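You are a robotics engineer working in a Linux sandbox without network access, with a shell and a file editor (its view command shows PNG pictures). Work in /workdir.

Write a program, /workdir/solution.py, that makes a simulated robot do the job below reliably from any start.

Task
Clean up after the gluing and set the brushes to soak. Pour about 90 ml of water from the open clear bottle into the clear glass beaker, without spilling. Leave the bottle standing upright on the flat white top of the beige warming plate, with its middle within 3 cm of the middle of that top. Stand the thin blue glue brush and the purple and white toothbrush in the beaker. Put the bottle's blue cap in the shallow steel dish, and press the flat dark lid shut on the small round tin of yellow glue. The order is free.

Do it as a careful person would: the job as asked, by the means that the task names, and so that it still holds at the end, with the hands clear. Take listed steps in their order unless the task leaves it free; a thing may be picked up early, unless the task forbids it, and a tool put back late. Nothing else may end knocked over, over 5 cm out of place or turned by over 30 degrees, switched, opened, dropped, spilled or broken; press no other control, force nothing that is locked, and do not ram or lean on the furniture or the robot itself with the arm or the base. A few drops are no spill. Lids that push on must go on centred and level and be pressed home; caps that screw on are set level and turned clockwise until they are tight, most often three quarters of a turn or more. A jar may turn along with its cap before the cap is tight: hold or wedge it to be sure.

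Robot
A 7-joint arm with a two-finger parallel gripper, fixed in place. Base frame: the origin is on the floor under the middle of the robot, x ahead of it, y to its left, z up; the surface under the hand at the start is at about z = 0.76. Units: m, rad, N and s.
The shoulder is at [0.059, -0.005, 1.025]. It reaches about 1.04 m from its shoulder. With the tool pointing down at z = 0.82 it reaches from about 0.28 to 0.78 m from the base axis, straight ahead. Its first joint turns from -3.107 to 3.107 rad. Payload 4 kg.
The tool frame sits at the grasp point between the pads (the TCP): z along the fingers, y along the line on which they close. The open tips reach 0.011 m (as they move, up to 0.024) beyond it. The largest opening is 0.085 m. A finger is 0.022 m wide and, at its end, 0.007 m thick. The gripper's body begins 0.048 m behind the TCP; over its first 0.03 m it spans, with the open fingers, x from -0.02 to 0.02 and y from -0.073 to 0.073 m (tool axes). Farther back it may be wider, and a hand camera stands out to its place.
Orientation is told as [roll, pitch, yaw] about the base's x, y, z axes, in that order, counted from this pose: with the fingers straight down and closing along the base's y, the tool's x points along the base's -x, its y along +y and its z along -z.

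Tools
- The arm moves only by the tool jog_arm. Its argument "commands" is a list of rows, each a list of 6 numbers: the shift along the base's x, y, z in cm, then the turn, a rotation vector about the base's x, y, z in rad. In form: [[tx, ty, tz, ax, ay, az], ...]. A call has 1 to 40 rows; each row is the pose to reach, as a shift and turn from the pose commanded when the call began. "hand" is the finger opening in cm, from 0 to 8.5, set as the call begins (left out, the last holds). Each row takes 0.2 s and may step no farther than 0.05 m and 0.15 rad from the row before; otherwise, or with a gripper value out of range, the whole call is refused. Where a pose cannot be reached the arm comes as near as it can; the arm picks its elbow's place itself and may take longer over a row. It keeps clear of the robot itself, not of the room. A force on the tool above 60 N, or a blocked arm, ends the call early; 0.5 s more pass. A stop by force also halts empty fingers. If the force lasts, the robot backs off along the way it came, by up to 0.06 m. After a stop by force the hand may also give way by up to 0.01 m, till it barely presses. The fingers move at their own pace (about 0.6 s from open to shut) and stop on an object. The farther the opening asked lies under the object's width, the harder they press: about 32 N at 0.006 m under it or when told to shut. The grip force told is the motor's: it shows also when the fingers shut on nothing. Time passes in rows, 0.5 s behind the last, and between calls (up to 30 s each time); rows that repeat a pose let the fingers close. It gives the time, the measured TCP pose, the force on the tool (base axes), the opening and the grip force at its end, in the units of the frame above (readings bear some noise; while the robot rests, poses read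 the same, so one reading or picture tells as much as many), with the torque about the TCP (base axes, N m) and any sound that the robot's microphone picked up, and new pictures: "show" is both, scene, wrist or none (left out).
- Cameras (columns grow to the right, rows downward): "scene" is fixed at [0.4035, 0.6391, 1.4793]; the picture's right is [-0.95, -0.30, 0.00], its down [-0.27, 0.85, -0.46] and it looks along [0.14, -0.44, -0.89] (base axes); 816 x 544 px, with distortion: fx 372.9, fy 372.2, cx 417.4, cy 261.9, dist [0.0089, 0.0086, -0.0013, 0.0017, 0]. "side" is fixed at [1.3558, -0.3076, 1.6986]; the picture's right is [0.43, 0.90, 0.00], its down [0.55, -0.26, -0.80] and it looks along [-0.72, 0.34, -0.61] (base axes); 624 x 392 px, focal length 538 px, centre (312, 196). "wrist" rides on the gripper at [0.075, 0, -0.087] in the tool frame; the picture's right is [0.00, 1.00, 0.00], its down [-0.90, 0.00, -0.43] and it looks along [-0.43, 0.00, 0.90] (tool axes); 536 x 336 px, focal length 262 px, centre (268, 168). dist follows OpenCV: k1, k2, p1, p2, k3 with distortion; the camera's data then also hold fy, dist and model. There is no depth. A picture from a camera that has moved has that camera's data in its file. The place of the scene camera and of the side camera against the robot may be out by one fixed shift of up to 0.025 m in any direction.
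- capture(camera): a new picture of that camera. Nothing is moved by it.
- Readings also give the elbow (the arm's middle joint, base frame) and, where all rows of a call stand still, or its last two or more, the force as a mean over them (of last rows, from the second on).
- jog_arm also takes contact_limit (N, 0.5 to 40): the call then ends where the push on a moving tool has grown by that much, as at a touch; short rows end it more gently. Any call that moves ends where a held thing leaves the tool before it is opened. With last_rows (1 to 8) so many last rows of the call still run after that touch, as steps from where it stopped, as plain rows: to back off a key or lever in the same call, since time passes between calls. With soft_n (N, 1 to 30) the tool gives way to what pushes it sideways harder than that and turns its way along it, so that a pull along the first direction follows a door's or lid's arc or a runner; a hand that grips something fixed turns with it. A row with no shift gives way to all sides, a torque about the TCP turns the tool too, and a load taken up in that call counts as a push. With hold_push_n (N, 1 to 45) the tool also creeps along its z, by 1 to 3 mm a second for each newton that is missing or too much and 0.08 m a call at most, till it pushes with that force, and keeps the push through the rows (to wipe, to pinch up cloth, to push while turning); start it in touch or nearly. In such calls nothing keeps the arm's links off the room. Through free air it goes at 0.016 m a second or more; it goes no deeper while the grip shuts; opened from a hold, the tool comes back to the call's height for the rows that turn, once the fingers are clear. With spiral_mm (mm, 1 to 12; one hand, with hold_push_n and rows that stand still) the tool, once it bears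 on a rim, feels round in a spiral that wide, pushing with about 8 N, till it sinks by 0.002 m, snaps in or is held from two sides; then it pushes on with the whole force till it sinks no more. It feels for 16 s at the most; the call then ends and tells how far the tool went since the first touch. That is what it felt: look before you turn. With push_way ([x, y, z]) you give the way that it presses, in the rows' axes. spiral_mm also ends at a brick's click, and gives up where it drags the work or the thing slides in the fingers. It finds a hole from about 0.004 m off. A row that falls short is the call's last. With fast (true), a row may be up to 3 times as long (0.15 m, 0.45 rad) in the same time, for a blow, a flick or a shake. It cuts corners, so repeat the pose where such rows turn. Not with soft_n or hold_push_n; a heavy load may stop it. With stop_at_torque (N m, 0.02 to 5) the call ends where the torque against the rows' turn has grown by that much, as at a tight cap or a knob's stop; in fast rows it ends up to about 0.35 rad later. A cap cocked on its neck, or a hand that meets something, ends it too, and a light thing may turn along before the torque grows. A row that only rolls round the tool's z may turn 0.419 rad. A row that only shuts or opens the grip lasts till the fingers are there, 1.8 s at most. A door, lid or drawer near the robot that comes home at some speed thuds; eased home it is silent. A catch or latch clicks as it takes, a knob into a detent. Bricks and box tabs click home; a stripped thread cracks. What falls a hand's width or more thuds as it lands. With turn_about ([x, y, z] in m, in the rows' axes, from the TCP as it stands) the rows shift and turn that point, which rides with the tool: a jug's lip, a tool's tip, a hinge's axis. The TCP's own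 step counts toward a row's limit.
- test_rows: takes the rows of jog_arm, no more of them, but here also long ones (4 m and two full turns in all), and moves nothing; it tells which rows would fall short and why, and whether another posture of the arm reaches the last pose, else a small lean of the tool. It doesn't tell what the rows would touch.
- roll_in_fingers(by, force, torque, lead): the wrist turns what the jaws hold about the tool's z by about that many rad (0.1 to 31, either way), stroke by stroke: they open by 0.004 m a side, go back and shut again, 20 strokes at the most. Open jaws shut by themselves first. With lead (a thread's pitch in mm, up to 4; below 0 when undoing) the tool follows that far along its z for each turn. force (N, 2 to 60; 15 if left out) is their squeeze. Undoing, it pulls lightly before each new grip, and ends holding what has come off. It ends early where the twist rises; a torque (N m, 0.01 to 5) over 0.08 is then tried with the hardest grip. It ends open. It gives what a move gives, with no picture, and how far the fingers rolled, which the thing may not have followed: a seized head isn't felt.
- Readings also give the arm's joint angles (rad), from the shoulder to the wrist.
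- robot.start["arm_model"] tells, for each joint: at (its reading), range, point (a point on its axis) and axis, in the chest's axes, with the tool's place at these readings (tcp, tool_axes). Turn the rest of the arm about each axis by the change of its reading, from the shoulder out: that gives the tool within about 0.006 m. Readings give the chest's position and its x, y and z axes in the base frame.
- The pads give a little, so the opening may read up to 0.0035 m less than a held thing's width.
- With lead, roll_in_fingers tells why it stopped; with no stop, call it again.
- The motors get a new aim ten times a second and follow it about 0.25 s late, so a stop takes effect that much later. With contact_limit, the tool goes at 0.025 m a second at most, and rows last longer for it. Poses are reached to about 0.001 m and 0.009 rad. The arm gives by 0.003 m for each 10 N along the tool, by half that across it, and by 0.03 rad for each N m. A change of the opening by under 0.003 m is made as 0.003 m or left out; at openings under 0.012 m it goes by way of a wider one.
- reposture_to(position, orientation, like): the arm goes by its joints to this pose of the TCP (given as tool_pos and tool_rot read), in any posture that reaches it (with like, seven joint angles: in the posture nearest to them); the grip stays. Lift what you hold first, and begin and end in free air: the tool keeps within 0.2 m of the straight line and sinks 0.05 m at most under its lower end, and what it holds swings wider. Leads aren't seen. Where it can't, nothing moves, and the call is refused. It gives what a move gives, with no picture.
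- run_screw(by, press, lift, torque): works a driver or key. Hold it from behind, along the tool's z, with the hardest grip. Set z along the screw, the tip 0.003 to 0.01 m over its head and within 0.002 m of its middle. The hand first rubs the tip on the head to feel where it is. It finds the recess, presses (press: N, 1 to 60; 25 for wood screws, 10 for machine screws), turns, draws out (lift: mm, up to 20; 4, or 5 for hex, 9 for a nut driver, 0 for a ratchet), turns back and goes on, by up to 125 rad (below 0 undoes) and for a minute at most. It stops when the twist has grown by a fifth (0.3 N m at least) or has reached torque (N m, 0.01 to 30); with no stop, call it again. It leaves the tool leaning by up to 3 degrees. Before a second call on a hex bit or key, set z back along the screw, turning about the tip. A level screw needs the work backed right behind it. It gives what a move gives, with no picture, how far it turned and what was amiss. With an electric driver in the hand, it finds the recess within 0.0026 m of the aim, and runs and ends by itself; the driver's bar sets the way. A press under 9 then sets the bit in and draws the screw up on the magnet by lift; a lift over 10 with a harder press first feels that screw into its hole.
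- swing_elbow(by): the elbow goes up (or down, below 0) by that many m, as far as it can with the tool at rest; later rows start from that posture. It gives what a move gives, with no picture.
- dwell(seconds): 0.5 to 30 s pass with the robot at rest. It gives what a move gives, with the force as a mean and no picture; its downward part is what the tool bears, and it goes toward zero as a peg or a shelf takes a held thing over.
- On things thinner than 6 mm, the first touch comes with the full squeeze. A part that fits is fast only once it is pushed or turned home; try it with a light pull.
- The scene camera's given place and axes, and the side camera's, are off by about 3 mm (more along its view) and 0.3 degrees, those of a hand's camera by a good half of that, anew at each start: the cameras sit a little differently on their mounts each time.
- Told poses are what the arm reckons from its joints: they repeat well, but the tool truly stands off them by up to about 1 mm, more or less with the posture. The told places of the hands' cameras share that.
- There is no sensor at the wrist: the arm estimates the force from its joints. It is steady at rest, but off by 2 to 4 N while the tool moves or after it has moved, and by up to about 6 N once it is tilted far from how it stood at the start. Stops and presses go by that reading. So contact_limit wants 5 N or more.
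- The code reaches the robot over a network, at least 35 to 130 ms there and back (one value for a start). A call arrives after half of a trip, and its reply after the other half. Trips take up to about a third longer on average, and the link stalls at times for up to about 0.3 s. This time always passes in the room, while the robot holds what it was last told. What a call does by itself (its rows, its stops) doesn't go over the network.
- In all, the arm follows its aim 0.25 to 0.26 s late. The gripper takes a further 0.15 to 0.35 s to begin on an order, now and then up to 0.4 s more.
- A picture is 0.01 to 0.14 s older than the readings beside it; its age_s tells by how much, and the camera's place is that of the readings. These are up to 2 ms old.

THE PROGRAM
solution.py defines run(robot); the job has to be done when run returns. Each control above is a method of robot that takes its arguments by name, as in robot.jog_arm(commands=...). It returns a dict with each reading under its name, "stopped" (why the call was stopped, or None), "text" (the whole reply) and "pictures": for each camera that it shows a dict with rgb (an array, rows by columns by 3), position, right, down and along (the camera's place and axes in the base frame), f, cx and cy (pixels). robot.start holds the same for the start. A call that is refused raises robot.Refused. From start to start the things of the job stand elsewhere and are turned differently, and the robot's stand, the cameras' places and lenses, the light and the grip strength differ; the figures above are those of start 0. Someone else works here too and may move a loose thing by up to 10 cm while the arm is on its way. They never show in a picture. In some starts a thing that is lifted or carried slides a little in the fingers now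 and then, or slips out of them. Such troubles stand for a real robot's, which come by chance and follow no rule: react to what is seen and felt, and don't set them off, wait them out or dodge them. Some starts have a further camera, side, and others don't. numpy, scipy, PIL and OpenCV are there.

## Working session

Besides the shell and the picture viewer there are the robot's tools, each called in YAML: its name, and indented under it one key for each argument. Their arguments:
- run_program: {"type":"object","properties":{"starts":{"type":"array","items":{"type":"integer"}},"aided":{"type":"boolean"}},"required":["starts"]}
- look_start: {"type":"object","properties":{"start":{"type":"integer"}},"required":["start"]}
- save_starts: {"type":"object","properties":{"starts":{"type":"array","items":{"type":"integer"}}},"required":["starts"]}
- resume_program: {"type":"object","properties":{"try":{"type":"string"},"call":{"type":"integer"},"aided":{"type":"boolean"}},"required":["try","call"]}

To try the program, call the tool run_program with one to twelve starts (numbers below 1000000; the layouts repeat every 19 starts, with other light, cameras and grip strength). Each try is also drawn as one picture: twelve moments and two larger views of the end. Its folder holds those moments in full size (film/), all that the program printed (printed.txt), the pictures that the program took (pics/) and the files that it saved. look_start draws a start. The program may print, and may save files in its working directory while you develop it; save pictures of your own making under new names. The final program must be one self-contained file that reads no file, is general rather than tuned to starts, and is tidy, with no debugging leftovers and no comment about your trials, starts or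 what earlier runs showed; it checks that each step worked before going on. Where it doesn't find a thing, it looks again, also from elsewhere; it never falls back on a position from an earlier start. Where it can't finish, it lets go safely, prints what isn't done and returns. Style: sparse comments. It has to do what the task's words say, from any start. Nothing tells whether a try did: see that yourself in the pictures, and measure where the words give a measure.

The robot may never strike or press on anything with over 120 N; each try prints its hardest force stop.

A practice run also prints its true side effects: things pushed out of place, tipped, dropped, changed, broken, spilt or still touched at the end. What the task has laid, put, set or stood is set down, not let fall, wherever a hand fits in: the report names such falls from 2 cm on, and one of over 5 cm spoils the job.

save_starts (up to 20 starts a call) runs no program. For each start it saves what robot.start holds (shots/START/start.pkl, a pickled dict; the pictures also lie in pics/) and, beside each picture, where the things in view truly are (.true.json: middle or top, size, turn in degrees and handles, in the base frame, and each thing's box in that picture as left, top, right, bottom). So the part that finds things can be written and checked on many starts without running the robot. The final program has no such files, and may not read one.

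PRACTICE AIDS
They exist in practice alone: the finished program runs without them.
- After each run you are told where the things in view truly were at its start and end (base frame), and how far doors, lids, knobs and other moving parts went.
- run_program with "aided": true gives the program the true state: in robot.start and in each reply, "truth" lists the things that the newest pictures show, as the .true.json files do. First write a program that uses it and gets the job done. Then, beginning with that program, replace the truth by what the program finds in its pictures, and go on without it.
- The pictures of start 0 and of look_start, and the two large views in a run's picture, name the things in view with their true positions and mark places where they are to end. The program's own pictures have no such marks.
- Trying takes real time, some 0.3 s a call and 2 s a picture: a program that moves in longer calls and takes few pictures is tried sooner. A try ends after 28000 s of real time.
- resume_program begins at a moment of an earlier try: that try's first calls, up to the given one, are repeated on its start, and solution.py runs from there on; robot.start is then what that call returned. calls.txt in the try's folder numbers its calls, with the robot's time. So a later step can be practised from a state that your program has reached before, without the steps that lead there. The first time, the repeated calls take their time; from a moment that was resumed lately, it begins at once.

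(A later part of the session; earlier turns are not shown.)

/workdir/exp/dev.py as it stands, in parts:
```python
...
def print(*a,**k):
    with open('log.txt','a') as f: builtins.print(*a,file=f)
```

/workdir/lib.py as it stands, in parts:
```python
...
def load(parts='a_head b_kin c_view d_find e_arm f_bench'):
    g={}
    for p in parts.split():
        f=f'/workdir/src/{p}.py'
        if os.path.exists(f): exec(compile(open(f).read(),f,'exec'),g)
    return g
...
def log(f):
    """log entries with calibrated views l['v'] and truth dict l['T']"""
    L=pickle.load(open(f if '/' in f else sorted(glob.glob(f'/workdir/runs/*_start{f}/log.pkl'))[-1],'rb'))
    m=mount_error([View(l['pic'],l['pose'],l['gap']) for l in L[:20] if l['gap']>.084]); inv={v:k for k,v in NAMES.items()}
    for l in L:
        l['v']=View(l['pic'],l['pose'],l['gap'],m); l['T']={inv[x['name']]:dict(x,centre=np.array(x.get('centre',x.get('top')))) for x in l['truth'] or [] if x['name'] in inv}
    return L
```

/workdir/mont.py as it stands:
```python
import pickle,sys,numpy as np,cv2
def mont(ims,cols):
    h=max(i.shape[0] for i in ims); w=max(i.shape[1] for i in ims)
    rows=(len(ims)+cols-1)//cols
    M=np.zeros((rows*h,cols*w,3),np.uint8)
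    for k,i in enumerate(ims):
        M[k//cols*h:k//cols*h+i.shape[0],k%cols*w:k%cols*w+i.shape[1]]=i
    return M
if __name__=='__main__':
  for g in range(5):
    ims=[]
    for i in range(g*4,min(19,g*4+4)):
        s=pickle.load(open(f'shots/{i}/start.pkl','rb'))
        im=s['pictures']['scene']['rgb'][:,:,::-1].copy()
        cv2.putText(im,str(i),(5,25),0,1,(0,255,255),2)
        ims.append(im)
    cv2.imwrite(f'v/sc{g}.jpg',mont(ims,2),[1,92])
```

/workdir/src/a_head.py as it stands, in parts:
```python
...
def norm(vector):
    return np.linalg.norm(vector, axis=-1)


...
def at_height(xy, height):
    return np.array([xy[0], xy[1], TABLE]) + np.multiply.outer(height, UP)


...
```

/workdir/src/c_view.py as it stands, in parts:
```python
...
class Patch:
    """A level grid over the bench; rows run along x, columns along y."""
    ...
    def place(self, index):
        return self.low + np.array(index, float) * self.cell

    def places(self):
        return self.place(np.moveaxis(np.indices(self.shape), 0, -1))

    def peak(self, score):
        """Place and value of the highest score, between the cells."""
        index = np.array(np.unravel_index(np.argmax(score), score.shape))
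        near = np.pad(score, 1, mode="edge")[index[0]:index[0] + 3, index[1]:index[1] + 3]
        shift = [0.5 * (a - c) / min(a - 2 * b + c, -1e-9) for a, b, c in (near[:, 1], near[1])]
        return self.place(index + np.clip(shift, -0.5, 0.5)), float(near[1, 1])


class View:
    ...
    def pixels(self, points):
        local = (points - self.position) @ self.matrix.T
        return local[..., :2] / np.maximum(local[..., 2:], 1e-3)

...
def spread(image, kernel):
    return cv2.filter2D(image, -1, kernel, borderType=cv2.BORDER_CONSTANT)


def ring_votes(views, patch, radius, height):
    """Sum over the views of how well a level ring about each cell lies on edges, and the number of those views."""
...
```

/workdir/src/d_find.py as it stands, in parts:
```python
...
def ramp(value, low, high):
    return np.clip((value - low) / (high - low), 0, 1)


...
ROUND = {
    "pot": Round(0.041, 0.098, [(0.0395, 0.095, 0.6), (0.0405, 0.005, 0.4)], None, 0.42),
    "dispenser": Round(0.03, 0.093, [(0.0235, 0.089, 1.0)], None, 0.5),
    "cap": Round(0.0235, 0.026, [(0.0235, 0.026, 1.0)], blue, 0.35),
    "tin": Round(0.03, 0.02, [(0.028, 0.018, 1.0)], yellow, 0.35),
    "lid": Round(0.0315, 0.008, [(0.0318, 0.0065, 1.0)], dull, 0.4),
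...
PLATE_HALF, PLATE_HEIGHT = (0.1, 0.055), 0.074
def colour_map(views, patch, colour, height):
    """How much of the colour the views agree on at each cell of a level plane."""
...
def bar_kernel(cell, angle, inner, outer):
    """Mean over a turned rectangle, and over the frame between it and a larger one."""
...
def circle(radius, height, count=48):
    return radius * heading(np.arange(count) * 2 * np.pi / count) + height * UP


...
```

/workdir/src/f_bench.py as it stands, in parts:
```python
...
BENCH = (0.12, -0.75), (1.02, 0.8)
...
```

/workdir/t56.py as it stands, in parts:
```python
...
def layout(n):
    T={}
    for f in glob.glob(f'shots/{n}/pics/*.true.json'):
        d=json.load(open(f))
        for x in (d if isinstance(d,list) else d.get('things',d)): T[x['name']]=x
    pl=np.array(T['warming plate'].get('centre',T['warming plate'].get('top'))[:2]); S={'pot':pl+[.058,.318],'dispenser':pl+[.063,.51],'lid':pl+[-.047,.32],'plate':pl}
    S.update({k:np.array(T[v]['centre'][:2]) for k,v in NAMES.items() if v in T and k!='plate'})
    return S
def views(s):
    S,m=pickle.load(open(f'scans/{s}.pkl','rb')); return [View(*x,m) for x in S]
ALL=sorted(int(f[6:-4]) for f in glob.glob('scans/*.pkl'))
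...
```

View /workdir/v/s.jpg

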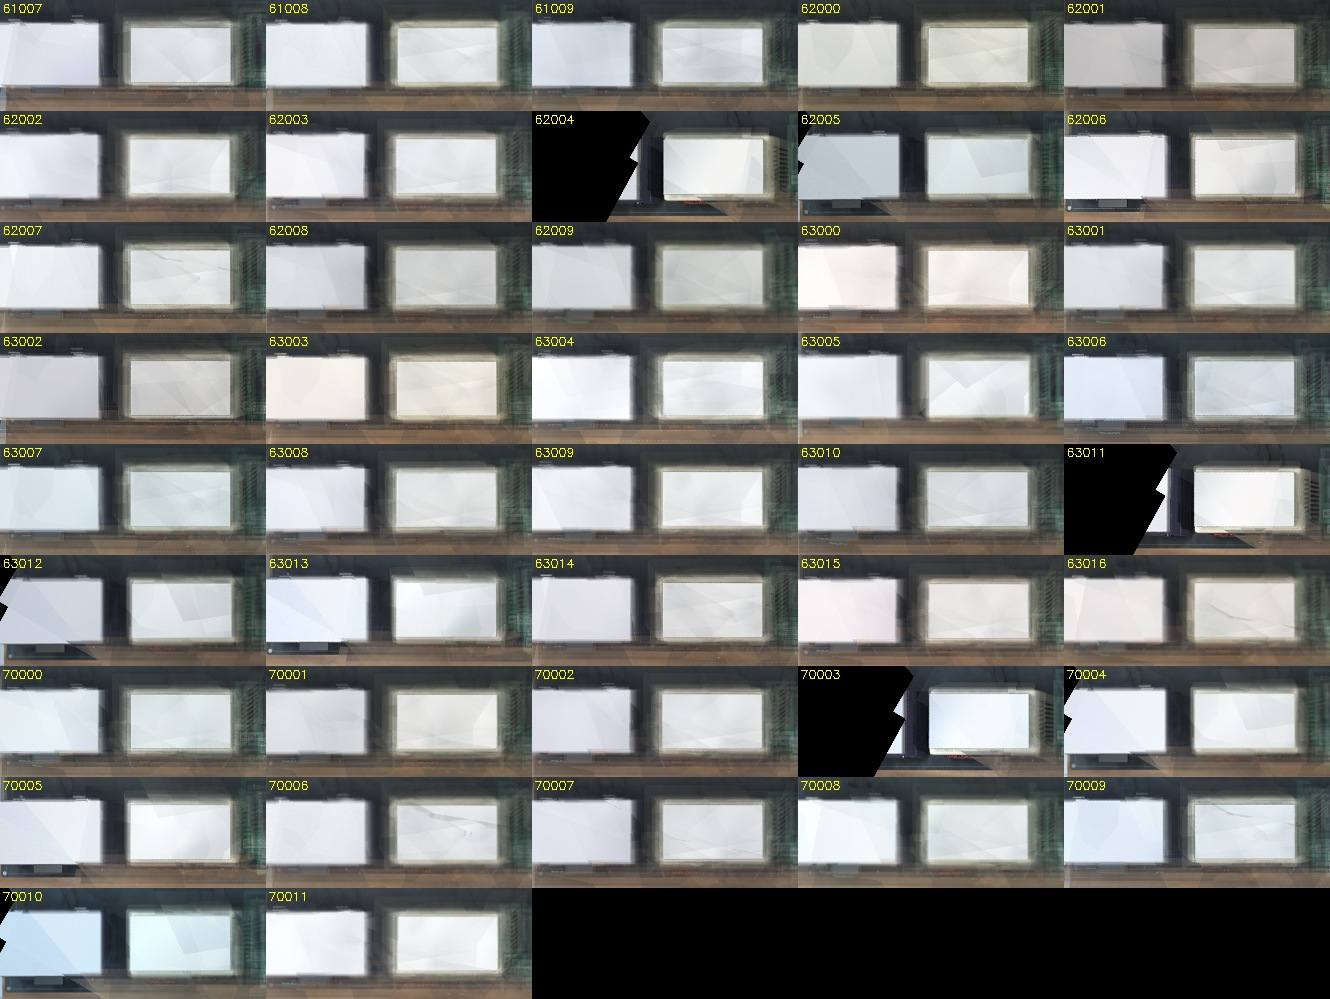

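```bash
cd /workdir && cat > t82.py <<'E'
from t56 import *
def side_kernels(cell,angle,half,band):
    size=int(np.hypot(*half)/cell+band/cell)+3
    x,y=np.mgrid[-size:size+1,-size:size+1]*cell
    u,v=x*np.cos(angle)+y*np.sin(angle),y*np.cos(angle)-x*np.sin(angle)
    for out,along,(a,b) in (u,v,half),(-u,v,half),(v,u,half[::-1]),(-v,u,half[::-1]):
        k=(a-out)*np.exp(-((a-out)/band)**2)*(np.abs(along)<b-band)
        yield (2*k/np.abs(k).sum()).astype(np.float32)
def new_map(V,P,angles,band):
    b=colour_map(V,P,lambda r,g,b:np.log(b+30),PLATE_HEIGHT)
    w=colour_map(V,P,lambda r,g,b:np.log((b+30)/(g+30)),PLATE_HEIGHT)
    lum=colour_map(V,P,lambda r,g,b:ramp(np.minimum(r,b),90,150),PLATE_HEIGHT)
    best=np.zeros(P.shape,np.float32)-9; out=[]
    for a in angles:
        ks=list(side_kernels(P.cell,a,PLATE_HALF,band)); core,_=bar_kernel(P.cell,a,np.array(PLATE_HALF),np.array(PLATE_HALF)+.01)
        out.append(np.array([spread(b,k) for k in ks]+[spread(w,k) for k in ks]+[spread(lum,core)]))
    return np.array(out)
if __name__=='__main__':
  cv2.setNumThreads(1)
  for s in ALL[int(sys.argv[1])::2]:
    V=views(s); T=layout(s%19); P=Patch(*BENCH,.003); near=norm(P.places()-T['plate'])<.04
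    w,b=[.5*colour_map(V,P,c,PLATE_HEIGHT) for c in (white,beige)]
    A=np.arange(36)*np.pi/36+.03
    old=np.max([spread(w,c)+spread(b,f) for c,f in (bar_kernel(P.cell,t,np.array(PLATE_HALF),np.array(PLATE_HALF)+.01) for t in A)],0)
    M=new_map(V,P,A,.006)
    e=M[:,:4].min(1); sc=(e*M[:,8]).max(0)
    e2=(M[:,:4]+3*M[:,4:8]).min(1); sc2=(e2*M[:,8]).max(0)
    r=[]
    for m in old,sc,sc2:
        xy,f=P.peak(m*~near); t,v=P.peak(m*near); r+= [v,f,*(xy-T['plate']),norm(t-T['plate'])]
    print(s,s%19,*['%.3f'%x for x in r],flush=True)
E
(python3 t82.py 0 > /tmp/p0 & python3 t82.py 1 > /tmp/p1; wait); cat > t83.py <<'E'
import numpy as np
R=np.r_[np.loadtxt('/tmp/p0'),np.loadtxt('/tmp/p1')]
for k in range((R.shape[1]-2)//5):
    A=R[:,2+5*k:7+5*k]; o=np.argsort(A[:,0]/np.maximum(A[:,1],1e-3))[:6]
    print(k,'true min/med',A[:,0].min(),np.median(A[:,0]),'false max/med',A[:,1].max(),np.median(A[:,1]),'err max',A[:,4].max())
    for i in o: print('   ',int(R[i,0]),int(R[i,1]),A[i])
E
python3 t83.py
```

```text
0 true min/med 0.435 0.782 false max/med 0.637 0.593 err max 0.011
    70010 14 [ 0.435  0.502  0.238 -0.165  0.011]
    62000 3 [ 0.644  0.543 -0.28  -0.509  0.002]
    60011 9 [ 0.598  0.503  0.005 -0.263  0.002]
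    115 1 [ 0.52   0.436 -0.003 -0.041  0.005]
    63003 18 [ 0.663  0.546 -0.278 -0.505  0.001]
    128 14 [ 0.652  0.536 -0.001  0.043  0.002]
1 true min/med 0.282 0.382 false max/med 0.415 0.261 err max 0.004
    70010 14 [ 0.336  0.375  0.002 -0.259  0.002]
    70004 8 [ 0.373  0.405  0.002 -0.259  0.002]
    60010 8 [ 0.386  0.407  0.004 -0.259  0.002]
    128 14 [ 0.398  0.415  0.005 -0.261  0.003]
    63012 8 [ 0.39   0.398  0.005 -0.258  0.004]
    50003 14 [ 0.38   0.381  0.001 -0.261  0.002]
2 true min/med 0.354 0.553 false max/med 0.391 0.276 err max 0.004
    126 12 [ 0.426  0.353  0.369 -0.299  0.001]
    60011 9 [ 0.354  0.267  0.066 -0.423  0.002]
    70010 14 [ 0.434  0.312  0.002 -0.258  0.002]
    63012 8 [ 0.548  0.391  0.005 -0.257  0.002]
    60005 3 [ 0.434  0.302  0.114 -0.492  0.001]
    128 14 [ 0.494  0.337  0.004 -0.258  0.002]
```

```bash
cd /workdir && cat > t84.py <<'E'
from t82 import *
cv2.setNumThreads(1)
for s in ALL[int(sys.argv[1])::2]:
    V=views(s); T=layout(s%19); P=Patch(*BENCH,.003)
    A=np.arange(36)*np.pi/36+.03
    M=new_map(V,P,A,.006)
    keep=(M[:,:4].min(1)>.05)&(M[:,8]>.4)
    a,i,j=np.nonzero(keep); F=np.moveaxis(M,1,-1)[keep]; xy=P.place(np.c_[i,j])-T['plate']
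    pickle.dump((F,xy),open(f'/tmp/pl{s}.pkl','wb'))
E
(python3 t84.py 0 & python3 t84.py 1; wait); cat > t85.py <<'E'
from t56 import *
D={s:pickle.load(open(f'/tmp/pl{s}.pkl','rb')) for s in ALL}
def ev(name,f):
    R=[]
    for s,(F,xy) in D.items():
        sc=f(F[:,:4],F[:,4:8],F[:,8]); near=norm(xy)<.04; i=np.argmax(sc*near); j=np.argmax(sc*~near)
        R.append((s,sc[i],(sc*~near)[j],*xy[j],norm(xy[i])))
    R=np.array(R); print(name,'true min/med %.3f %.3f false max/med %.3f %.3f err %.4f'%(R[:,1].min(),np.median(R[:,1]),R[:,2].max(),np.median(R[:,2]),R[:,5].max()))
    for r in R[np.argsort(R[:,1]/np.maximum(R[:,2],1e-3))[:3]]: print('    ',int(r[0]),r[1:].round(3))
T=[];U=[]
for s,(F,xy) in D.items():
    e=F[:,:4].min(1); near=norm(xy)<.04; T.append(F[np.argmax(e*near)]); uv=norm(xy-[0,-.26])<.04
    if uv.any(): U.append(F[np.argmax(e*uv)])
for X in T,U:
    X=np.array(X); print(len(X)); print(np.percentile(np.c_[np.sort(X[:,:4]),np.sort(X[:,4:8]),X[:,8]],[0,5,50,95,100],0).round(3))
ev('w',lambda e,w,l:w.min(1)*l*ramp(e.min(1),.05,.25))
ev('wm',lambda e,w,l:w.mean(1)*l*ramp(e.min(1),.05,.25))
ev('prod',lambda e,w,l:(ramp(w,-.01,.05)*ramp(e,0,.3)).min(1)*l)
ev('prodmean',lambda e,w,l:(ramp(w,0,.05)*ramp(e,0,.3)).mean(1)*l*ramp(e.min(1),.05,.25))
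ev('geo',lambda e,w,l:(ramp(w,-.01,.05)*ramp(e,0,.3)).prod(1)**.25*l)
E
python3 t85.py
```

```text
91
[[ 0.284  0.291  0.372  0.394 -0.065  0.008  0.009  0.04   0.943]
 [ 0.319  0.339  0.392  0.504 -0.035  0.02   0.035  0.053  0.962]
 [ 0.388  0.42   0.489  0.608  0.03   0.051  0.057  0.069  0.984]
 [ 0.441  0.487  0.581  0.995  0.047  0.068  0.073  0.083  0.995]
 [ 0.464  0.502  0.652  1.557  0.059  0.075  0.078  0.093  0.998]]
86
[[ 0.096  0.096  0.111  0.131 -0.082 -0.022 -0.017 -0.017  0.763]
 [ 0.136  0.142  0.166  0.207 -0.061 -0.017 -0.013 -0.007  0.836]
 [ 0.267  0.275  0.309  0.371 -0.014 -0.01  -0.005  0.002  0.972]
 [ 0.385  0.426  0.55   1.705 -0.01  -0.005  0.004  0.023  0.999]
 [ 0.424  0.521  0.692  1.846 -0.002  0.01   0.013  0.032  1.   ]]
w true min/med 0.000 0.034 false max/med 0.009 0.003 err 0.0388
     70003 [ 0.     0.004 -0.397 -0.016  0.032]
     60011 [ 0.     0.008 -0.093  1.     0.037]
     63012 [ 0.001  0.009 -0.373 -0.234  0.025]
wm true min/med 0.016 0.053 false max/med 0.050 0.020 err 0.0054
     70010 [0.016 0.025 0.428 0.213 0.001]
     70003 [0.023 0.025 0.428 0.404 0.005]
     128 [0.023 0.022 0.428 0.213 0.002]
prod true min/med 0.047 0.726 false max/med 0.260 0.203 err 0.0362
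     60011 [ 0.047  0.233 -0.09   1.     0.036]
     70003 [ 0.062  0.219 -0.397 -0.013  0.022]
     70010 [ 0.072  0.234 -0.376 -0.234  0.032]
prodmean true min/med 0.512 0.902 false max/med 0.381 0.250 err 0.0041
     70010 [ 0.524  0.356 -0.379 -0.252  0.003]
     128 [ 0.636  0.321 -0.379 -0.246  0.002]
     70003 [0.63  0.301 0.425 0.404 0.002]
geo true min/med 0.110 0.907 false max/med 0.409 0.312 err 0.0275
     70010 [0.11  0.378 0.425 0.432 0.028]
     128 [0.152 0.34  0.428 0.438 0.016]
     70003 [0.212 0.347 0.422 0.38  0.011]
```

```bash
cd /workdir && cat >> t85.py <<'E'
print()
ev('a',lambda e,w,l:ramp(w,0,.04).mean(1)*ramp(l,.7,.95)*ramp(e.min(1),.05,.3))
ev('b',lambda e,w,l:ramp(w,0,.04).mean(1)*l**3*ramp(e.min(1),0,.4))
ev('c',lambda e,w,l:ramp(w,0,.03).mean(1)*l**4*ramp(e.min(1),0,.5))
ev('d',lambda e,w,l:ramp(w,-.005,.03).mean(1)*l**4*ramp(e.min(1),0.1,.45))
ev('e',lambda e,w,l:ramp(w,0,.04).mean(1)*l**4*np.tanh(e.min(1)/.3))
E
python3 t85.py | tail -21
```

```text
a true min/med 0.541 0.965 false max/med 0.365 0.206 err 0.0054
     70010 [ 0.601  0.261  0.005 -0.264  0.003]
     61007 [ 0.936  0.348  0.069 -0.494  0.001]
     63006 [ 1.     0.365  0.163 -0.494  0.002]
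b true min/med 0.397 0.852 false max/med 0.258 0.158 err 0.0054
     70010 [ 0.466  0.176  0.005 -0.264  0.003]
     60011 [ 0.397  0.138 -0.402 -0.113  0.002]
     61003 [ 0.734  0.225  0.116 -0.494  0.001]
c true min/med 0.366 0.679 false max/med 0.226 0.138 err 0.0054
     70010 [ 0.411  0.165  0.005 -0.261  0.001]
     128 [ 0.551  0.198  0.008 -0.261  0.002]
     60011 [ 0.366  0.129 -0.402 -0.113  0.001]
d true min/med 0.351 0.711 false max/med 0.248 0.110 err 0.0054
     70010 [ 0.414  0.186  0.005 -0.261  0.001]
     128 [ 0.58   0.22   0.008 -0.261  0.002]
     50011 [ 0.547  0.203  0.113 -0.494  0.002]
e true min/med 0.410 0.755 false max/med 0.262 0.179 err 0.0054
     70010 [ 0.451  0.179  0.005 -0.261  0.003]
     60011 [ 0.41   0.158 -0.402 -0.113  0.002]
     63006 [ 0.732  0.262  0.163 -0.494  0.001]
```

```bash
cd /workdir && grep -n "white\|beige\|find_plate\|PLATE_HALF\|bar_kernel" src/[a-z]_*.py exp/*.py | cut -c1-170; cat ed.py; (python3 t56.py 0 "cap,tin,lid,dish,bottle,beaker,pot,dispenser,glue brush,toothbrush" > /tmp/q0 & python3 t56.py 1 "cap,tin,lid,dish,bottle,beaker,pot,dispenser,glue brush,toothbrush" > /tmp/q1; wait); wc -l /tmp/q0 /tmp/q1
```

```text
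src/d_find.py:25:def beige(r, g, b):
src/d_find.py:29:def white(r, g, b):
src/d_find.py:30:    return ramp(np.abs(r - b) / (g + 30), 0.16, 0.1) * ramp(g, 90, 130) * (1 - beige(r, g, b))
src/d_find.py:50:PLATE_HALF, PLATE_HEIGHT = (0.1, 0.055), 0.074
src/d_find.py:73:def bar_kernel(cell, angle, inner, outer):
src/d_find.py:85:        core, frame = bar_kernel(patch.cell, angle, inner, outer)
src/d_find.py:144:def find_plate(views, patch):
src/d_find.py:146:        return [0.5 * colour_map(views, where, colour, PLATE_HEIGHT) for colour in (white, beige)]
src/d_find.py:148:    return find_bar(patch, maps, np.array(PLATE_HALF), np.array(PLATE_HALF) + 0.01)
src/f_bench.py:156:            score, angle, xy = find_plate(views, Patch(*BENCH, 0.003))
src/h_job.py:135:        score, _, xy = find_plate(views, Patch.around(self.plate, 0.2, 0.003))
exp/old_f_job.py:123:            score, _, xy = find_plate(views, Patch(*BENCH, 0.003))
def sub(f,*pairs):
    f='/workdir/'+f; s=open(f).read()
    for a,b in zip(pairs[::2],pairs[1::2]):
        assert s.count(a)==1,(s.count(a),a); s=s.replace(a,b)
    open(f,'w').write(s)

def cut(f,a,b,new):
    """replace from marker a up to (not including) marker b"""
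    s=open('/workdir/'+f).read(); assert s.count(a)==1,a; i=s.index(a); k=s.index(b,i) if b else len(s); open('/workdir/'+f,'w').write(s[:i]+new+s[k:])
Still running in the background as job /tmp/bash_jobs.1000/dd8d77f4ad86 (pid 10820).
```

```bash
cd /workdir && cat > t86.py <<'E'
from lib import *
R=[]
for l in open('/tmp/q0').readlines()+open('/tmp/q1').readlines():
    s,lay,d=l.split(' ',2); R.append((int(s),int(lay),eval(d)))
for k in R[0][2].keys()|R[1][2].keys()|R[2][2].keys():
    g=[(r[2][k],r[0],r[1]) for r in R if k in r[2]]; t=np.array([x[0][0] for x in g]); f=np.array([x[0][1] for x in g])
    print(k,len(g),'thr',ROUND[k].least if k in ROUND else .28,'true',np.sort(t)[:4],np.median(t),'false',np.sort(f)[-3:],np.median(f))
    for i in np.argsort(t-f)[:3]: print('     ',g[i])
E
python3 t86.py
```

```text
cap 91 thr 0.35 true [0.78 0.79 0.79 0.79] 0.86 false [0.17 0.17 0.18] 0.11
      ((0.8, 0.13, [0.03, 0.74]), 60008, 6)
      ((0.86, 0.18, [0.03, 0.74]), 131, 17)
      ((0.85, 0.17, [0.05, 0.72]), 63009, 5)
lid 91 thr 0.4 true [0.77 0.78 0.79 0.79] 0.86 false [0.51 0.51 0.54] 0.42
      ((0.84, 0.54, [-0.26, 0.45]), 70007, 11)
      ((0.77, 0.44, [-0.26, 0.34]), 115, 1)
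      ((0.84, 0.49, [-0.17, 0.13]), 63008, 4)
bottle 91 thr 0.3 true [0.33 0.37 0.38 0.39] 0.5 false [0.3  0.3  0.31] 0.27
      ((0.33, 0.28, [-0.27, -0.24]), 132, 18)
      ((0.37, 0.28, [-0.27, -0.24]), 61008, 18)
      ((0.38, 0.28, [-0.27, -0.24]), 62009, 12)
toothbrush 91 thr 0.28 true [0.41 0.45 0.47 0.48] 0.56 false [0.13 0.14 0.16] 0.1
      ((0.41, 0.06, [-0.32, 0.55]), 70010, 14)
      ((0.45, 0.08, [-0.32, 0.58]), 60000, 17)
      ((0.48, 0.1, [-0.32, 0.58]), 62009, 12)
tin 91 thr 0.35 true [0.81 0.82 0.82 0.83] 0.87 false [0.37 0.38 0.39] 0.26
      ((0.89, 0.39, [0.08, 1.09]), 63011, 7)
      ((0.89, 0.38, [0.08, 1.1]), 62004, 7)
      ((0.87, 0.35, [0.08, 1.08]), 62005, 8)
glue brush 91 thr 0.28 true [0.5  0.52 0.52 0.55] 0.65 false [0.56 0.61 0.62] 0.2
      ((0.57, 0.62, [0.15, 1.32]), 60009, 7)
      ((0.61, 0.61, [0.15, 1.32]), 63011, 7)
      ((0.59, 0.56, [0.15, 1.32]), 70003, 7)
beaker 91 thr 0.22 true [0.34 0.35 0.39 0.39] 0.48 false [0.51 0.52 0.52] 0.44
      ((0.34, 0.46, [-0.16, 0.11]), 70004, 8)
      ((0.4, 0.47, [-0.24, 0.13]), 63011, 7)
      ((0.42, 0.48, [-0.19, 0.29]), 116, 2)
pot 91 thr 0.42 true [0.71 0.73 0.73 0.73] 0.76 false [0.34 0.34 0.35] 0.28
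      ((0.74, 0.33, [-0.25, 0.13]), 121, 7)
      ((0.77, 0.35, [-0.25, 0.5]), 63000, 15)
      ((0.77, 0.34, [-0.21, 0.32]), 61004, 14)
dispenser 91 thr 0.5 true [0.61 0.64 0.66 0.66] 0.71 false [0.43 0.43 0.45] 0.31
      ((0.66, 0.43, [0.3, -0.15]), 60008, 6)
      ((0.66, 0.4, [0.3, -0.15]), 130, 16)
      ((0.67, 0.4, [0.3, -0.15]), 63008, 4)
dish 91 thr 0.35 true [0.55 0.58 0.58 0.59] 0.64 false [0.51 0.51 0.52] 0.47
      ((0.58, 0.49, [0.06, 0.32]), 138, 5)
      ((0.61, 0.51, [0.06, 0.32]), 50000, 11)
      ((0.59, 0.48, [0.06, 0.32]), 62002, 5)
```

```bash
cd /workdir && cat > t87.py <<'E'
"""per-ring votes at the true place and at the best false ones (others excluded as the program does)"""
from t56 import *
cv2.setNumThreads(1); R=[]
for s in ALL[int(sys.argv[1])::2]:
    V=views(s); T=layout(s%19); P=Patch(*BENCH,.0015); pl=P.places()
    for k in 'bottle','beaker':
        kind=ROUND[k]; M=[]
        for r,h,w in kind.rings:
            t,c=ring_votes(V,P,r,h); M.append(t/np.maximum(c+.7,.75))
        M=np.array(M); sc=np.tensordot([w for *_,w in kind.rings],M,1)
        for o in list(ROUND)[:list(ROUND).index(k)]:
            if o in T: sc=sc*(norm(pl-T[o])>ROUND[o].radius+.6*kind.radius)
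        pk=(sc==ndimage.maximum_filter(sc,9))&(sc>.12); idx=np.argwhere(pk); idx=idx[np.argsort(-sc[pk])[:60]]
        R.append((s,k,P.place(idx)-T[k],P.place(idx)-T['plate'],M[:,idx[:,0],idx[:,1]].T,c[idx[:,0],idx[:,1]]))
pickle.dump(R,open(f'/tmp/r{sys.argv[1]}.pkl','wb'))
E
(python3 t87.py 0 & python3 t87.py 1; wait); cat > t88.py <<'E'
from lib import *
R=pickle.load(open('/tmp/r0.pkl','rb'))+pickle.load(open('/tmp/r1.pkl','rb'))
def ev(k,name,f,n=4):
    out=[]
    for s,kk,d,p,M,c in R:
        if kk!=k: continue
        sc=f(M,c); near=norm(d)<.006; far=norm(d)>.03; i=np.argmax(sc*near); j=np.argmax(sc*far)
        out.append((sc[i]/sc[j],s,s%19,sc[i].round(2),sc[j].round(2),M[i].round(2),c[i].round(1),M[j].round(2),c[j].round(1),p[j].round(2),norm(d[j]).round(2)))
    out.sort(key=lambda o:o[0]); print(k,name,'true min',min(o[3] for o in out),'false max',max(o[4] for o in out),'ratio med %.2f'%out[len(out)//2][0])
    for o in out[:n]: print('   %.2f'%o[0],*o[1:])
if __name__=='__main__':
  for k in 'bottle','beaker':
    w=np.array([w for *_,w in ROUND[k].rings])
    ev(k,'sum',lambda M,c:M@w,7)
    ev(k,'geo',lambda M,c:np.exp(np.log(np.maximum(M,.02))@w))
E
python3 t88.py
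```

```text
bottle sum true min 0.33 false max 0.31 ratio med 1.89
   1.18 132 18 0.33 0.28 [0.34 0.29 0.41 0.24] 2.5 [0.38 0.33 0.07 0.3 ] 4.3 [-0.27 -0.24] 0.36
   1.34 61008 18 0.37 0.28 [0.45 0.38 0.35 0.21] 2.5 [0.37 0.33 0.07 0.32] 4.5 [-0.27 -0.24] 0.36
   1.38 62009 12 0.38 0.28 [0.47 0.42 0.36 0.18] 2.4 [0.4  0.35 0.06 0.25] 3.8 [-0.27 -0.24] 0.58
   1.40 70008 12 0.4 0.29 [0.52 0.4  0.37 0.23] 2.4 [0.42 0.37 0.07 0.24] 3.7 [-0.27 -0.24] 0.58
   1.40 63016 12 0.39 0.28 [0.44 0.4  0.44 0.18] 2.3 [0.39 0.36 0.06 0.27] 3.7 [-0.27 -0.24] 0.58
   1.43 50005 16 0.4 0.28 [0.43 0.36 0.47 0.29] 2.7 [0.37 0.35 0.05 0.33] 4.0 [-0.27 -0.24] 0.54
   1.47 123 9 0.4 0.27 [0.44 0.38 0.37 0.4 ] 2.0 [0.36 0.31 0.1  0.31] 2.0 [-0.27  0.23] 0.11
bottle geo true min 0.32 false max 0.28 ratio med 2.25
   1.41 132 18 0.32 0.23 [0.34 0.29 0.41 0.24] 2.5 [0.38 0.33 0.07 0.3 ] 4.3 [-0.27 -0.24] 0.36
   1.56 61008 18 0.36 0.23 [0.45 0.38 0.35 0.21] 2.5 [0.37 0.33 0.07 0.32] 4.5 [-0.27 -0.24] 0.36
   1.63 123 9 0.4 0.25 [0.44 0.38 0.37 0.4 ] 2.0 [0.36 0.31 0.1  0.31] 2.0 [-0.27  0.23] 0.11
   1.64 62009 12 0.37 0.23 [0.47 0.42 0.36 0.18] 2.4 [0.4  0.35 0.06 0.25] 3.8 [-0.27 -0.24] 0.58
beaker sum true min 0.34 false max 0.3 ratio med 2.02
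   1.16 70004 8 0.34 0.3 [0.37 0.26] 4.3 [0.34 0.17] 2.2 [0.01 1.06] 0.66
   1.42 123 9 0.35 0.24 [0.36 0.29] 7.9 [0.31 0.06] 3.2 [-0.46  0.55] 0.2
   1.51 63012 8 0.44 0.29 [0.44 0.43] 4.4 [0.34 0.15] 2.2 [0.01 1.06] 0.66
   1.57 50004 15 0.39 0.25 [0.41 0.32] 6.3 [0.26 0.21] 3.8 [0.04 0.72] 0.37
   1.64 70008 12 0.42 0.26 [0.44 0.37] 6.3 [0.27 0.22] 2.3 [-0.01  0.87] 0.46
   1.66 50009 1 0.39 0.24 [0.42 0.32] 7.6 [0.26 0.17] 2.7 [-0.23  0.82] 0.48
   1.68 63016 12 0.41 0.24 [0.42 0.36] 6.3 [0.27 0.16] 2.1 [-0.01  0.88] 0.47
beaker geo true min 0.34 false max 0.29 ratio med 2.04
   1.19 70004 8 0.34 0.28 [0.37 0.26] 4.3 [0.34 0.17] 2.2 [0.01 1.06] 0.66
   1.57 50004 15 0.38 0.24 [0.41 0.32] 6.3 [0.26 0.21] 3.8 [0.04 0.72] 0.37
   1.58 63012 8 0.44 0.28 [0.44 0.43] 4.4 [0.34 0.15] 2.2 [0.01 1.06] 0.66
   1.64 70008 12 0.42 0.26 [0.44 0.37] 6.3 [0.27 0.22] 2.3 [-0.01  0.87] 0.46
```

```bash
cd /workdir && cat > t89.py <<'E'
from t88 import *
from t56 import layout
for n in range(19):
    T=layout(n); print(n,T['plate'].round(2),{k:((T[k]-T['plate']).round(2).tolist(),round(min(norm(T[k]-T[o]) for o in list(ROUND)[:list(ROUND).index(k)] if o in T),2)) for k in ('bottle','beaker')})
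E
python3 t89.py; python3 - <<'E'
import sys; sys.path.insert(0,'/workdir')
import os; os.chdir('/workdir')
from t56 import *
from mont import mont
ims=[]
for s,k,off in (70004,'beaker',None),(70004,'beaker',(.01,1.06)),(132,'bottle',None),(132,'bottle',(-.27,-.24)):
    V=views(s); T=layout(s%19); xy=T[k] if off is None else T['plate']+off; c=at_height(xy,ROUND[k].height)
    d=[norm(v.pixels(c)-[268,150]) for v in V]
    for i in np.argsort(d)[:3]:
        im=np.ascontiguousarray(np.uint8(V[i].rgb[...,::-1])); p=V[i].pixels(c); 
        for r,h,_ in ROUND[k].rings:
            for q in V[i].pixels(at_height(xy,0)+circle(r,h,10)): cv2.circle(im,tuple(np.int32(q)),0,(0,255,255))
        ims.append(cv2.resize(cv2.getRectSubPix(im,(180,130),tuple(map(float,p+[0,20]))),None,fx=2,fy=2))
cv2.imwrite('v/s.jpg',mont(ims,3),[1,93])
E
```

```text
0 [ 0.55 -0.03] {'bottle': ([-0.18, 0.13], np.float64(0.23)), 'beaker': ([-0.24, 0.35], np.float64(0.14))}
1 [ 0.65 -0.08] {'bottle': ([-0.14, 0.36], np.float64(0.1)), 'beaker': ([-0.27, 0.34], np.float64(0.13))}
2 [ 0.5  -0.13] {'bottle': ([-0.19, 0.29], np.float64(0.14)), 'beaker': ([-0.25, 0.43], np.float64(0.14))}
3 [ 0.55 -0.13] {'bottle': ([-0.15, 0.29], np.float64(0.1)), 'beaker': ([-0.28, 0.42], np.float64(0.18))}
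4 [ 0.5  -0.08] {'bottle': ([-0.18, 0.13], np.float64(0.21)), 'beaker': ([-0.23, 0.47], np.float64(0.15))}
5 [ 0.5  -0.03] {'bottle': ([-0.23, 0.32], np.float64(0.16)), 'beaker': ([-0.24, 0.42], np.float64(0.1))}
6 [ 0.5  -0.08] {'bottle': ([-0.04, 0.45], np.float64(0.1)), 'beaker': ([-0.28, 0.68], np.float64(0.25))}
7 [ 0.55 -0.53] {'bottle': ([-0.24, 0.13], np.float64(0.27)), 'beaker': ([-0.28, 0.34], np.float64(0.19))}
8 [ 0.55 -0.33] {'bottle': ([-0.16, 0.12], np.float64(0.24)), 'beaker': ([-0.25, 0.45], np.float64(0.14))}
9 [ 0.6  -0.28] {'bottle': ([-0.27, 0.34], np.float64(0.12)), 'beaker': ([-0.27, 0.5], np.float64(0.16))}
10 [ 0.55 -0.13] {'bottle': ([-0.24, 0.32], np.float64(0.15)), 'beaker': ([-0.28, 0.49], np.float64(0.13))}
11 [ 0.5  -0.08] {'bottle': ([-0.15, 0.31], np.float64(0.11)), 'beaker': ([-0.26, 0.45], np.float64(0.13))}
12 [ 0.5  -0.13] {'bottle': ([-0.27, 0.34], np.float64(0.18)), 'beaker': ([-0.24, 0.48], np.float64(0.13))}
13 [ 0.55 -0.13] {'bottle': ([-0.25, 0.34], np.float64(0.18)), 'beaker': ([-0.25, 0.48], np.float64(0.14))}
14 [ 0.55 -0.33] {'bottle': ([-0.2, 0.33], np.float64(0.15)), 'beaker': ([-0.27, 0.66], np.float64(0.19))}
15 [ 0.5  -0.03] {'bottle': ([-0.16, 0.3], np.float64(0.12)), 'beaker': ([-0.25, 0.5], np.float64(0.16))}
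16 [ 0.5  -0.08] {'bottle': ([-0.23, 0.3], np.float64(0.18)), 'beaker': ([-0.27, 0.49], np.float64(0.19))}
17 [ 0.6  -0.13] {'bottle': ([-0.16, 0.31], np.float64(0.11)), 'beaker': ([-0.28, 0.63], np.float64(0.23))}
18 [ 0.55 -0.13] {'bottle': ([-0.25, 0.12], np.float64(0.28)), 'beaker': ([-0.26, 0.38], np.float64(0.15))}
```

View /workdir/v/s.jpg

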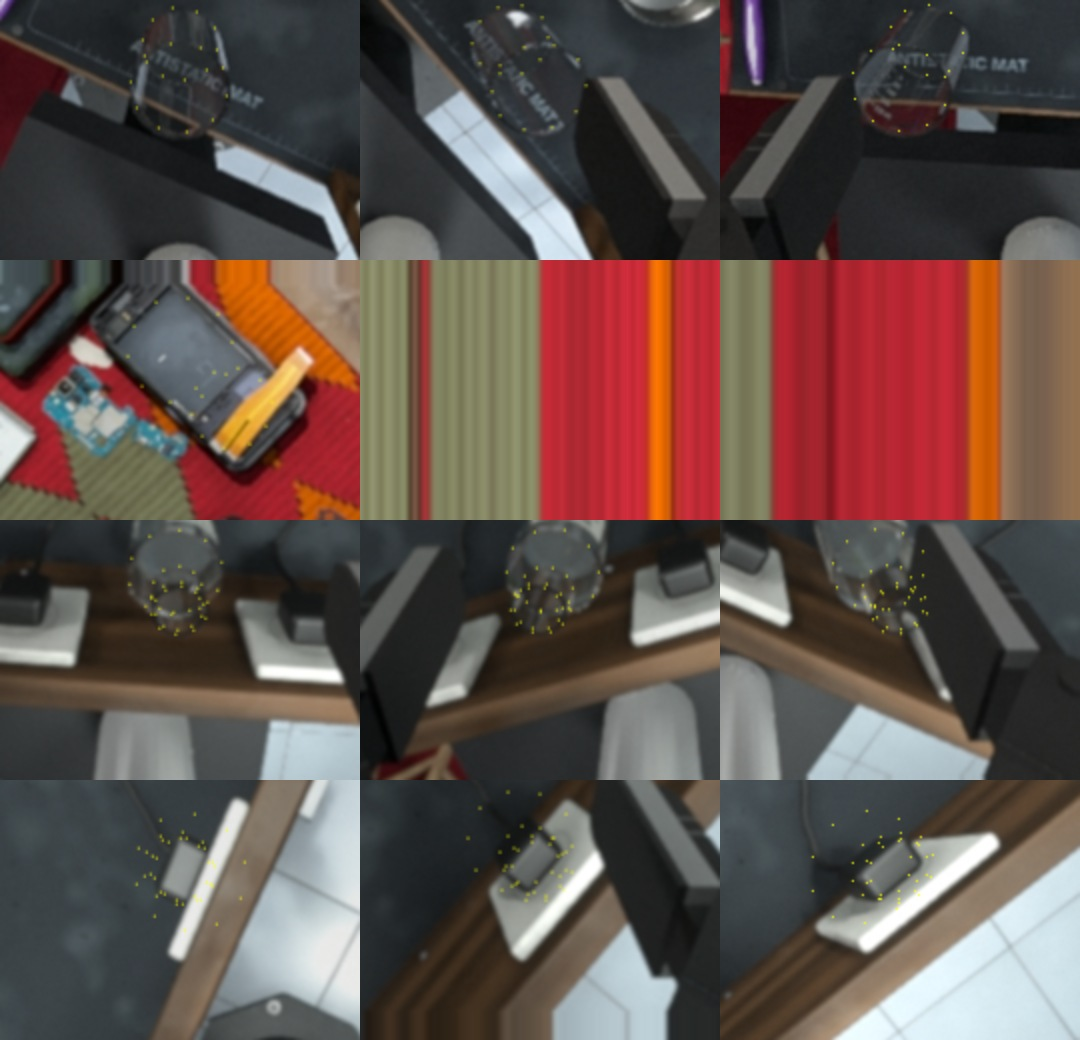

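```bash
cd /workdir && cat exp/dev.py exp/e8.py | head -90; grep -h -A3 "touch_down" runs/022_start63001/log.txt | head -30 | cut -c1-220
```

```text
import pickle, time
LOG=[]
def truth(r):
    return {x['name']:x for x in r['truth']}
def snap(a,tag='',cam='wrist',**kw):
    r=a.robot.capture(camera=cam); pic=r['pictures'][cam]
    LOG.append(dict(tag=tag,cam=cam,pic=pic,pose=a.measured(),gap=a.gap,truth=r.get('truth'),**kw))
    return pic
def save(name='log.pkl'): pickle.dump(LOG,open(name,'wb'))
def brief(r):
    return ' | '.join(l for l in r['text'].split('\n') if not l.startswith(('chest','elbow','joint','tool_','stops so')))
def tb(T,n):
    return [x for x in T if x['name']==n][0] if any(x['name']==n for x in T) else None
def true_room(a,T):
    P=T['warming plate'].get('top',T['warming plate'].get('centre'))
    r=a.room
    r.add('plate',P,0.074,0,(0.07,0.11)); r.add('uv',(P[0],P[1]-0.25),0.06,0,(0.07,0.11))
    r.add('board',(P[0]-0.32,P[1]-0.1),0.17,0,(0.02,0.39))
    for dy in (0.23,0.03,-0.17): r.add(f'plug{dy}',(P[0]-0.279,P[1]+dy),0.126,0,(0.022,0.02))
    r.add('pot',(P[0]+0.058,P[1]+0.318),0.098,0.04); r.add('disp',(P[0]+0.063,P[1]+0.51),0.092,0,(0.029,0.029))
    r.add('charger',(P[0],P[1]+0.2),0.028,0,(0.075,0.048)); r.add('spray',(P[0]+0.27,P[1]-0.2),0.26,0.06)
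    for n,k,rad,h in [('rinse bottle','bottle',.035,.136),('lab beaker','beaker',.038,.095),('screw dish','dish',.05,.028),('cap','cap',.024,.026),('tin of ultraviolet glue','tin',.03,.02)]:
        if n in T: r.add(k,T[n]['centre'],h,rad)
def model_start(robot,n):
    if 'arm_model' not in robot.start: robot.start['arm_model']=MODEL
def look_pose(target,dist,head,dep,under):
    R=hand_frame(head+np.pi,-(np.pi/2-dep-CAMERA_TILT)) if under else hand_frame(head,np.pi/2-dep+CAMERA_TILT)
    al=R@np.array([-0.431,0,0.9024])
    return np.array(target)-al*dist-R@CAMERA_AT,R
def try_look(a,pose,tag,skip=()):
    hb=hand_balls(a.gap)
    sws=np.array([-.9,-.6,-.3,0,.3,.6,.9]); up=(pose[0]*[1,1,0]+[0,0,max(1.08,pose[0][2])],pose[1]); q=a.kin.posture(up,sws)
    _,s,c=a.rehearse(q,route([up,pose]),hb,skip); j=np.argmax(np.minimum(np.minimum(s,10*c),0.2)-0.02*abs(sws))
    if s[j]<0.05 or c[j]<0.012: print('skip',tag,s[j],c[j]); return
    a.reposture(up,q[j]); a.go(up,pose); snap(a,tag); a.go(up)
import builtins
def print(*a,**k):
    with open('log.txt','a') as f: builtins.print(*a,file=f)
import traceback, inspect
def tpose(t):
    return {k:(np.round(v,4).tolist() if not isinstance(v,str) else v) for k,v in t.items() if k not in('name','box','size','handles') and v is not None and not isinstance(v,dict)}
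class Dev(Job):
    def look(self):
        r=self.robot.capture(camera='wrist'); pic=r['pictures']['wrist']
        tag='/'.join(f.function for f in inspect.stack()[1:6] if f.function not in('look_past_load','run','<module>','approach','tried','work'))
        LOG.append(dict(tag=tag,cam='wrist',pic=pic,pose=self.measured(),gap=self.gap,truth=r.get('truth'),load=self.load,held=self.held,spots={k:tuple(v) for k,v in self.spots.items()},t=r.get('t',self.last['t'])))
        if self.load and r.get('truth'):
            t=tb(r['truth'],NAMES[self.load]); c=self.carried()
            mid=placed(c,np.array([STICK[self.load].length/2,0,0]) if self.load in STICK else UP*ROUND[self.load].height/2)
            if t and 'centre' in t and (self.load!='bottle' or norm(np.array(t['centre'])-mid)>.003): print('  held',len(LOG)-1,self.load,'true-exp (tool mm)',(1000*(np.array(t['centre'])-mid)@self.measured()[1]).round(1),round(self.gap,4),self.last['finger_force'])
        return View(pic,self.measured(),self.gap,self.mount)
    def detect(self,name,views,patch,margin=0.,lift=0.):
        old=self.spots.get(name)
        ok=super().detect(name,views,patch,margin,lift)
        if len(views)<10 or not ok:
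            t=tb(LOG[-1]['truth'] or [],NAMES[name]); s=self.spots.get(name)
            mid=s and (s.xy+(STICK[name].length/2*heading(s.angle)[:2] if name in STICK else 0))
            print('  detect',len(LOG)-1,name,len(views),bool(ok),ok and mid.round(4),'moved',ok and old and round(1000*norm(s.xy-old.xy)),'err',ok and t and (1000*(mid-t['centre'][:2])).round(1))
        return ok
    def refit(self,view):
        old=self.held; super().refit(view); c=UP*ROUND[self.load].height
        if old is not self.held or self.load=='lid': print('  refit',len(LOG)-1,old is not self.held,(1000*(placed(self.held,c)-placed(old,c))).round(1),turn_of(self.held[1]@old[1].T).round(3))
    def follow(self,poses,**o):
        ok=super().follow(poses,**o)
        if not ok or 'heard' in self.last['text'] or 'contact_limit' in o and self.load: print('  jog',self.last['t'],'to',poses[-1][0].round(4),'at',self.last['tool_pos'],'load z',self.load and self.carried()[0][2].round(4),'F',self.last['force'],self.gap,self.last['finger_force'],(self.last['stopped'] or '')[:60],self.last['text'].partition('heard')[2][:30].split('\n')[0])
        return ok
    def reposture(self,pose,q):
        try: ok=super().reposture(pose,q)
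        except Failed: print('  reposture stopped',self.last['t'],self.last['tool_pos'],self.gap,self.last['stopped'][:60],self.last['text'].partition('heard')[2][:30].split('\n')[0]); raise
        if not ok or 'heard' in self.last['text']: print('  refused',pose[0].round(2),q.round(2),brief(self.last)[-200:])
        return ok
    def set_out(self,*a,**k):
        t0=time.process_time(); i,p=super().set_out(*a,**k)
        print('  plan',self.last['t'],i,'q',self.joints.round(1),[np.round(v[0],3) for v in self.rehearse(self.joints[None],route(p))],round(time.process_time()-t0,1)); return i,p
    def close_on(self,name,*a):
        super().close_on(name,*a); print('  got',name,self.last['t'],self.gap,self.last['finger_force'])
    def tilt(self,head,a,b,pace):
        super().tilt(head,a,b,pace); print('  tilt',self.last['t'],round(np.degrees(b),1),'left',self.left,'poured',self.poured)
    def tried(self,action,title):
        print(title,getattr(action,'__name__',None) or action.func.__name__,self.last['t']); r=super().tried(action,title); print('  ->',r); return r
def logged(f,n=lambda r:r):
    def g(*a,**k):
        r=f(*a,**k); print('  ',f.__name__,len(LOG)-1,n(r)); return r
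    return g
stirring=logged(stirring,lambda r:round(r,1)); mount_error=logged(mount_error,lambda r:(1000*r@CAMERA_AXES.T).round(1)); gauge=logged(gauge,lambda r:np.round(r,2)); find_standing=logged(find_standing,lambda r:round(r[0],2))
NAMES=dict(bottle='rinse bottle',beaker='lab beaker',cap='cap',dish='screw dish',tin='tin of ultraviolet glue',lid='glue tin lid',pot='tool pot',plate='warming plate')
NAMES.update({'glue brush':'glue brush','toothbrush':'toothbrush'})
Job=Dev; real_run=run
def run(robot):
    try: real_run(robot)
```

```bash
cd /workdir && cat > t90.py <<'E'
import glob,re,numpy as np
R={}
for f in sorted(glob.glob('runs/02[0-4]_start*/log.txt')+glob.glob('runs/017_start*/log.txt')):
    step=''
    for l in open(f):
        if not l.startswith(' '): step=l.split()[0:4]
        m=re.match(r'  jog \S+ to \[(.*?)\] at \[(.*?)\] load z ([\d.]+) F \[(.*?)\] (\S+) (\S+) (.*)',l)
        if m and step and step[0] in('park','put'):
            to=float(m[1].split()[2]); at=float(m[2].split(',')[2]); R.setdefault(step[0],[]).append((round(1000*(at-to),1),float(m[3]),float(m[4].split(',')[2]),m[7][:25],f[5:20]))
for k,v in R.items():
    v.sort(); print(k,len(v)); [print('  ',x) for x in v[:6]+v[len(v)//2:len(v)//2+1]+v[-3:]]; print('  not stopped',[x for x in v if not x[3].strip()])
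E
python3 t90.py
```

```text
park 47
   (7.4, 0.8334, 0.8, 'stopped in row 12: the fo', '020_start60009/')
   (7.6, 0.8336, 0.9, 'stopped in row 12: the fo', '021_start62004/')
   (7.7, 0.8337, 1.5, 'stopped in row 10: the fo', '021_start62000/')
   (7.8, 0.8338, -1.2, 'stopped in row 11: the fo', '020_start61001/')
   (7.8, 0.8338, -0.1, 'stopped in row 10: the fo', '022_start63007/')
   (7.9, 0.8339, -1.6, 'stopped in row 11: the fo', '021_start62007/')
   (8.6, 0.8346, -6.2, 'stopped in row 10: the fo', '017_start50005/')
   (10.9, 0.8369, -3.2, 'stopped in row 9: the for', '021_start62001/')
   (11.1, 0.8371, -3.0, 'stopped in row 9: the for', '022_start62009/')
   (16.2, 0.8422, -5.4, 'stopped in row 6: the for', '022_start62001/')
  not stopped []
put 63
   (-44.9, 0.9932, 2.1, 'stopped in row 6: the hel', '020_start60001/')
   (-0.1, 0.8202, -0.1, 'stopped in row 4: the hel', '022_start63009/')
   (0.0, 0.8199, -2.0, 'stopped in row 6: the hel', '022_start63009/')
   (0.4, 0.8208, -0.9, 'stopped in row 6: the hel', '021_start62004/')
   (0.6, 0.8203, -0.2, 'stopped in row 5: the hel', '024_start63013/')
   (3.7, 0.7637, 0.3, 'stopped in row 13: the fo', '022_start63006/')
   (9.3, 0.7693, 0.7, 'stopped in row 10: the fo', '021_start61002/')
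   (11.3, 0.7713, -0.8, 'stopped in row 10: the fo', '022_start63009/')
   (11.4, 0.7714, 3.5, 'stopped in row 9: the for', '024_start63012/')
   (16.5, 0.7765, 2.0, 'stopped in row 6: the for', '021_start62006/')
  not stopped []
```

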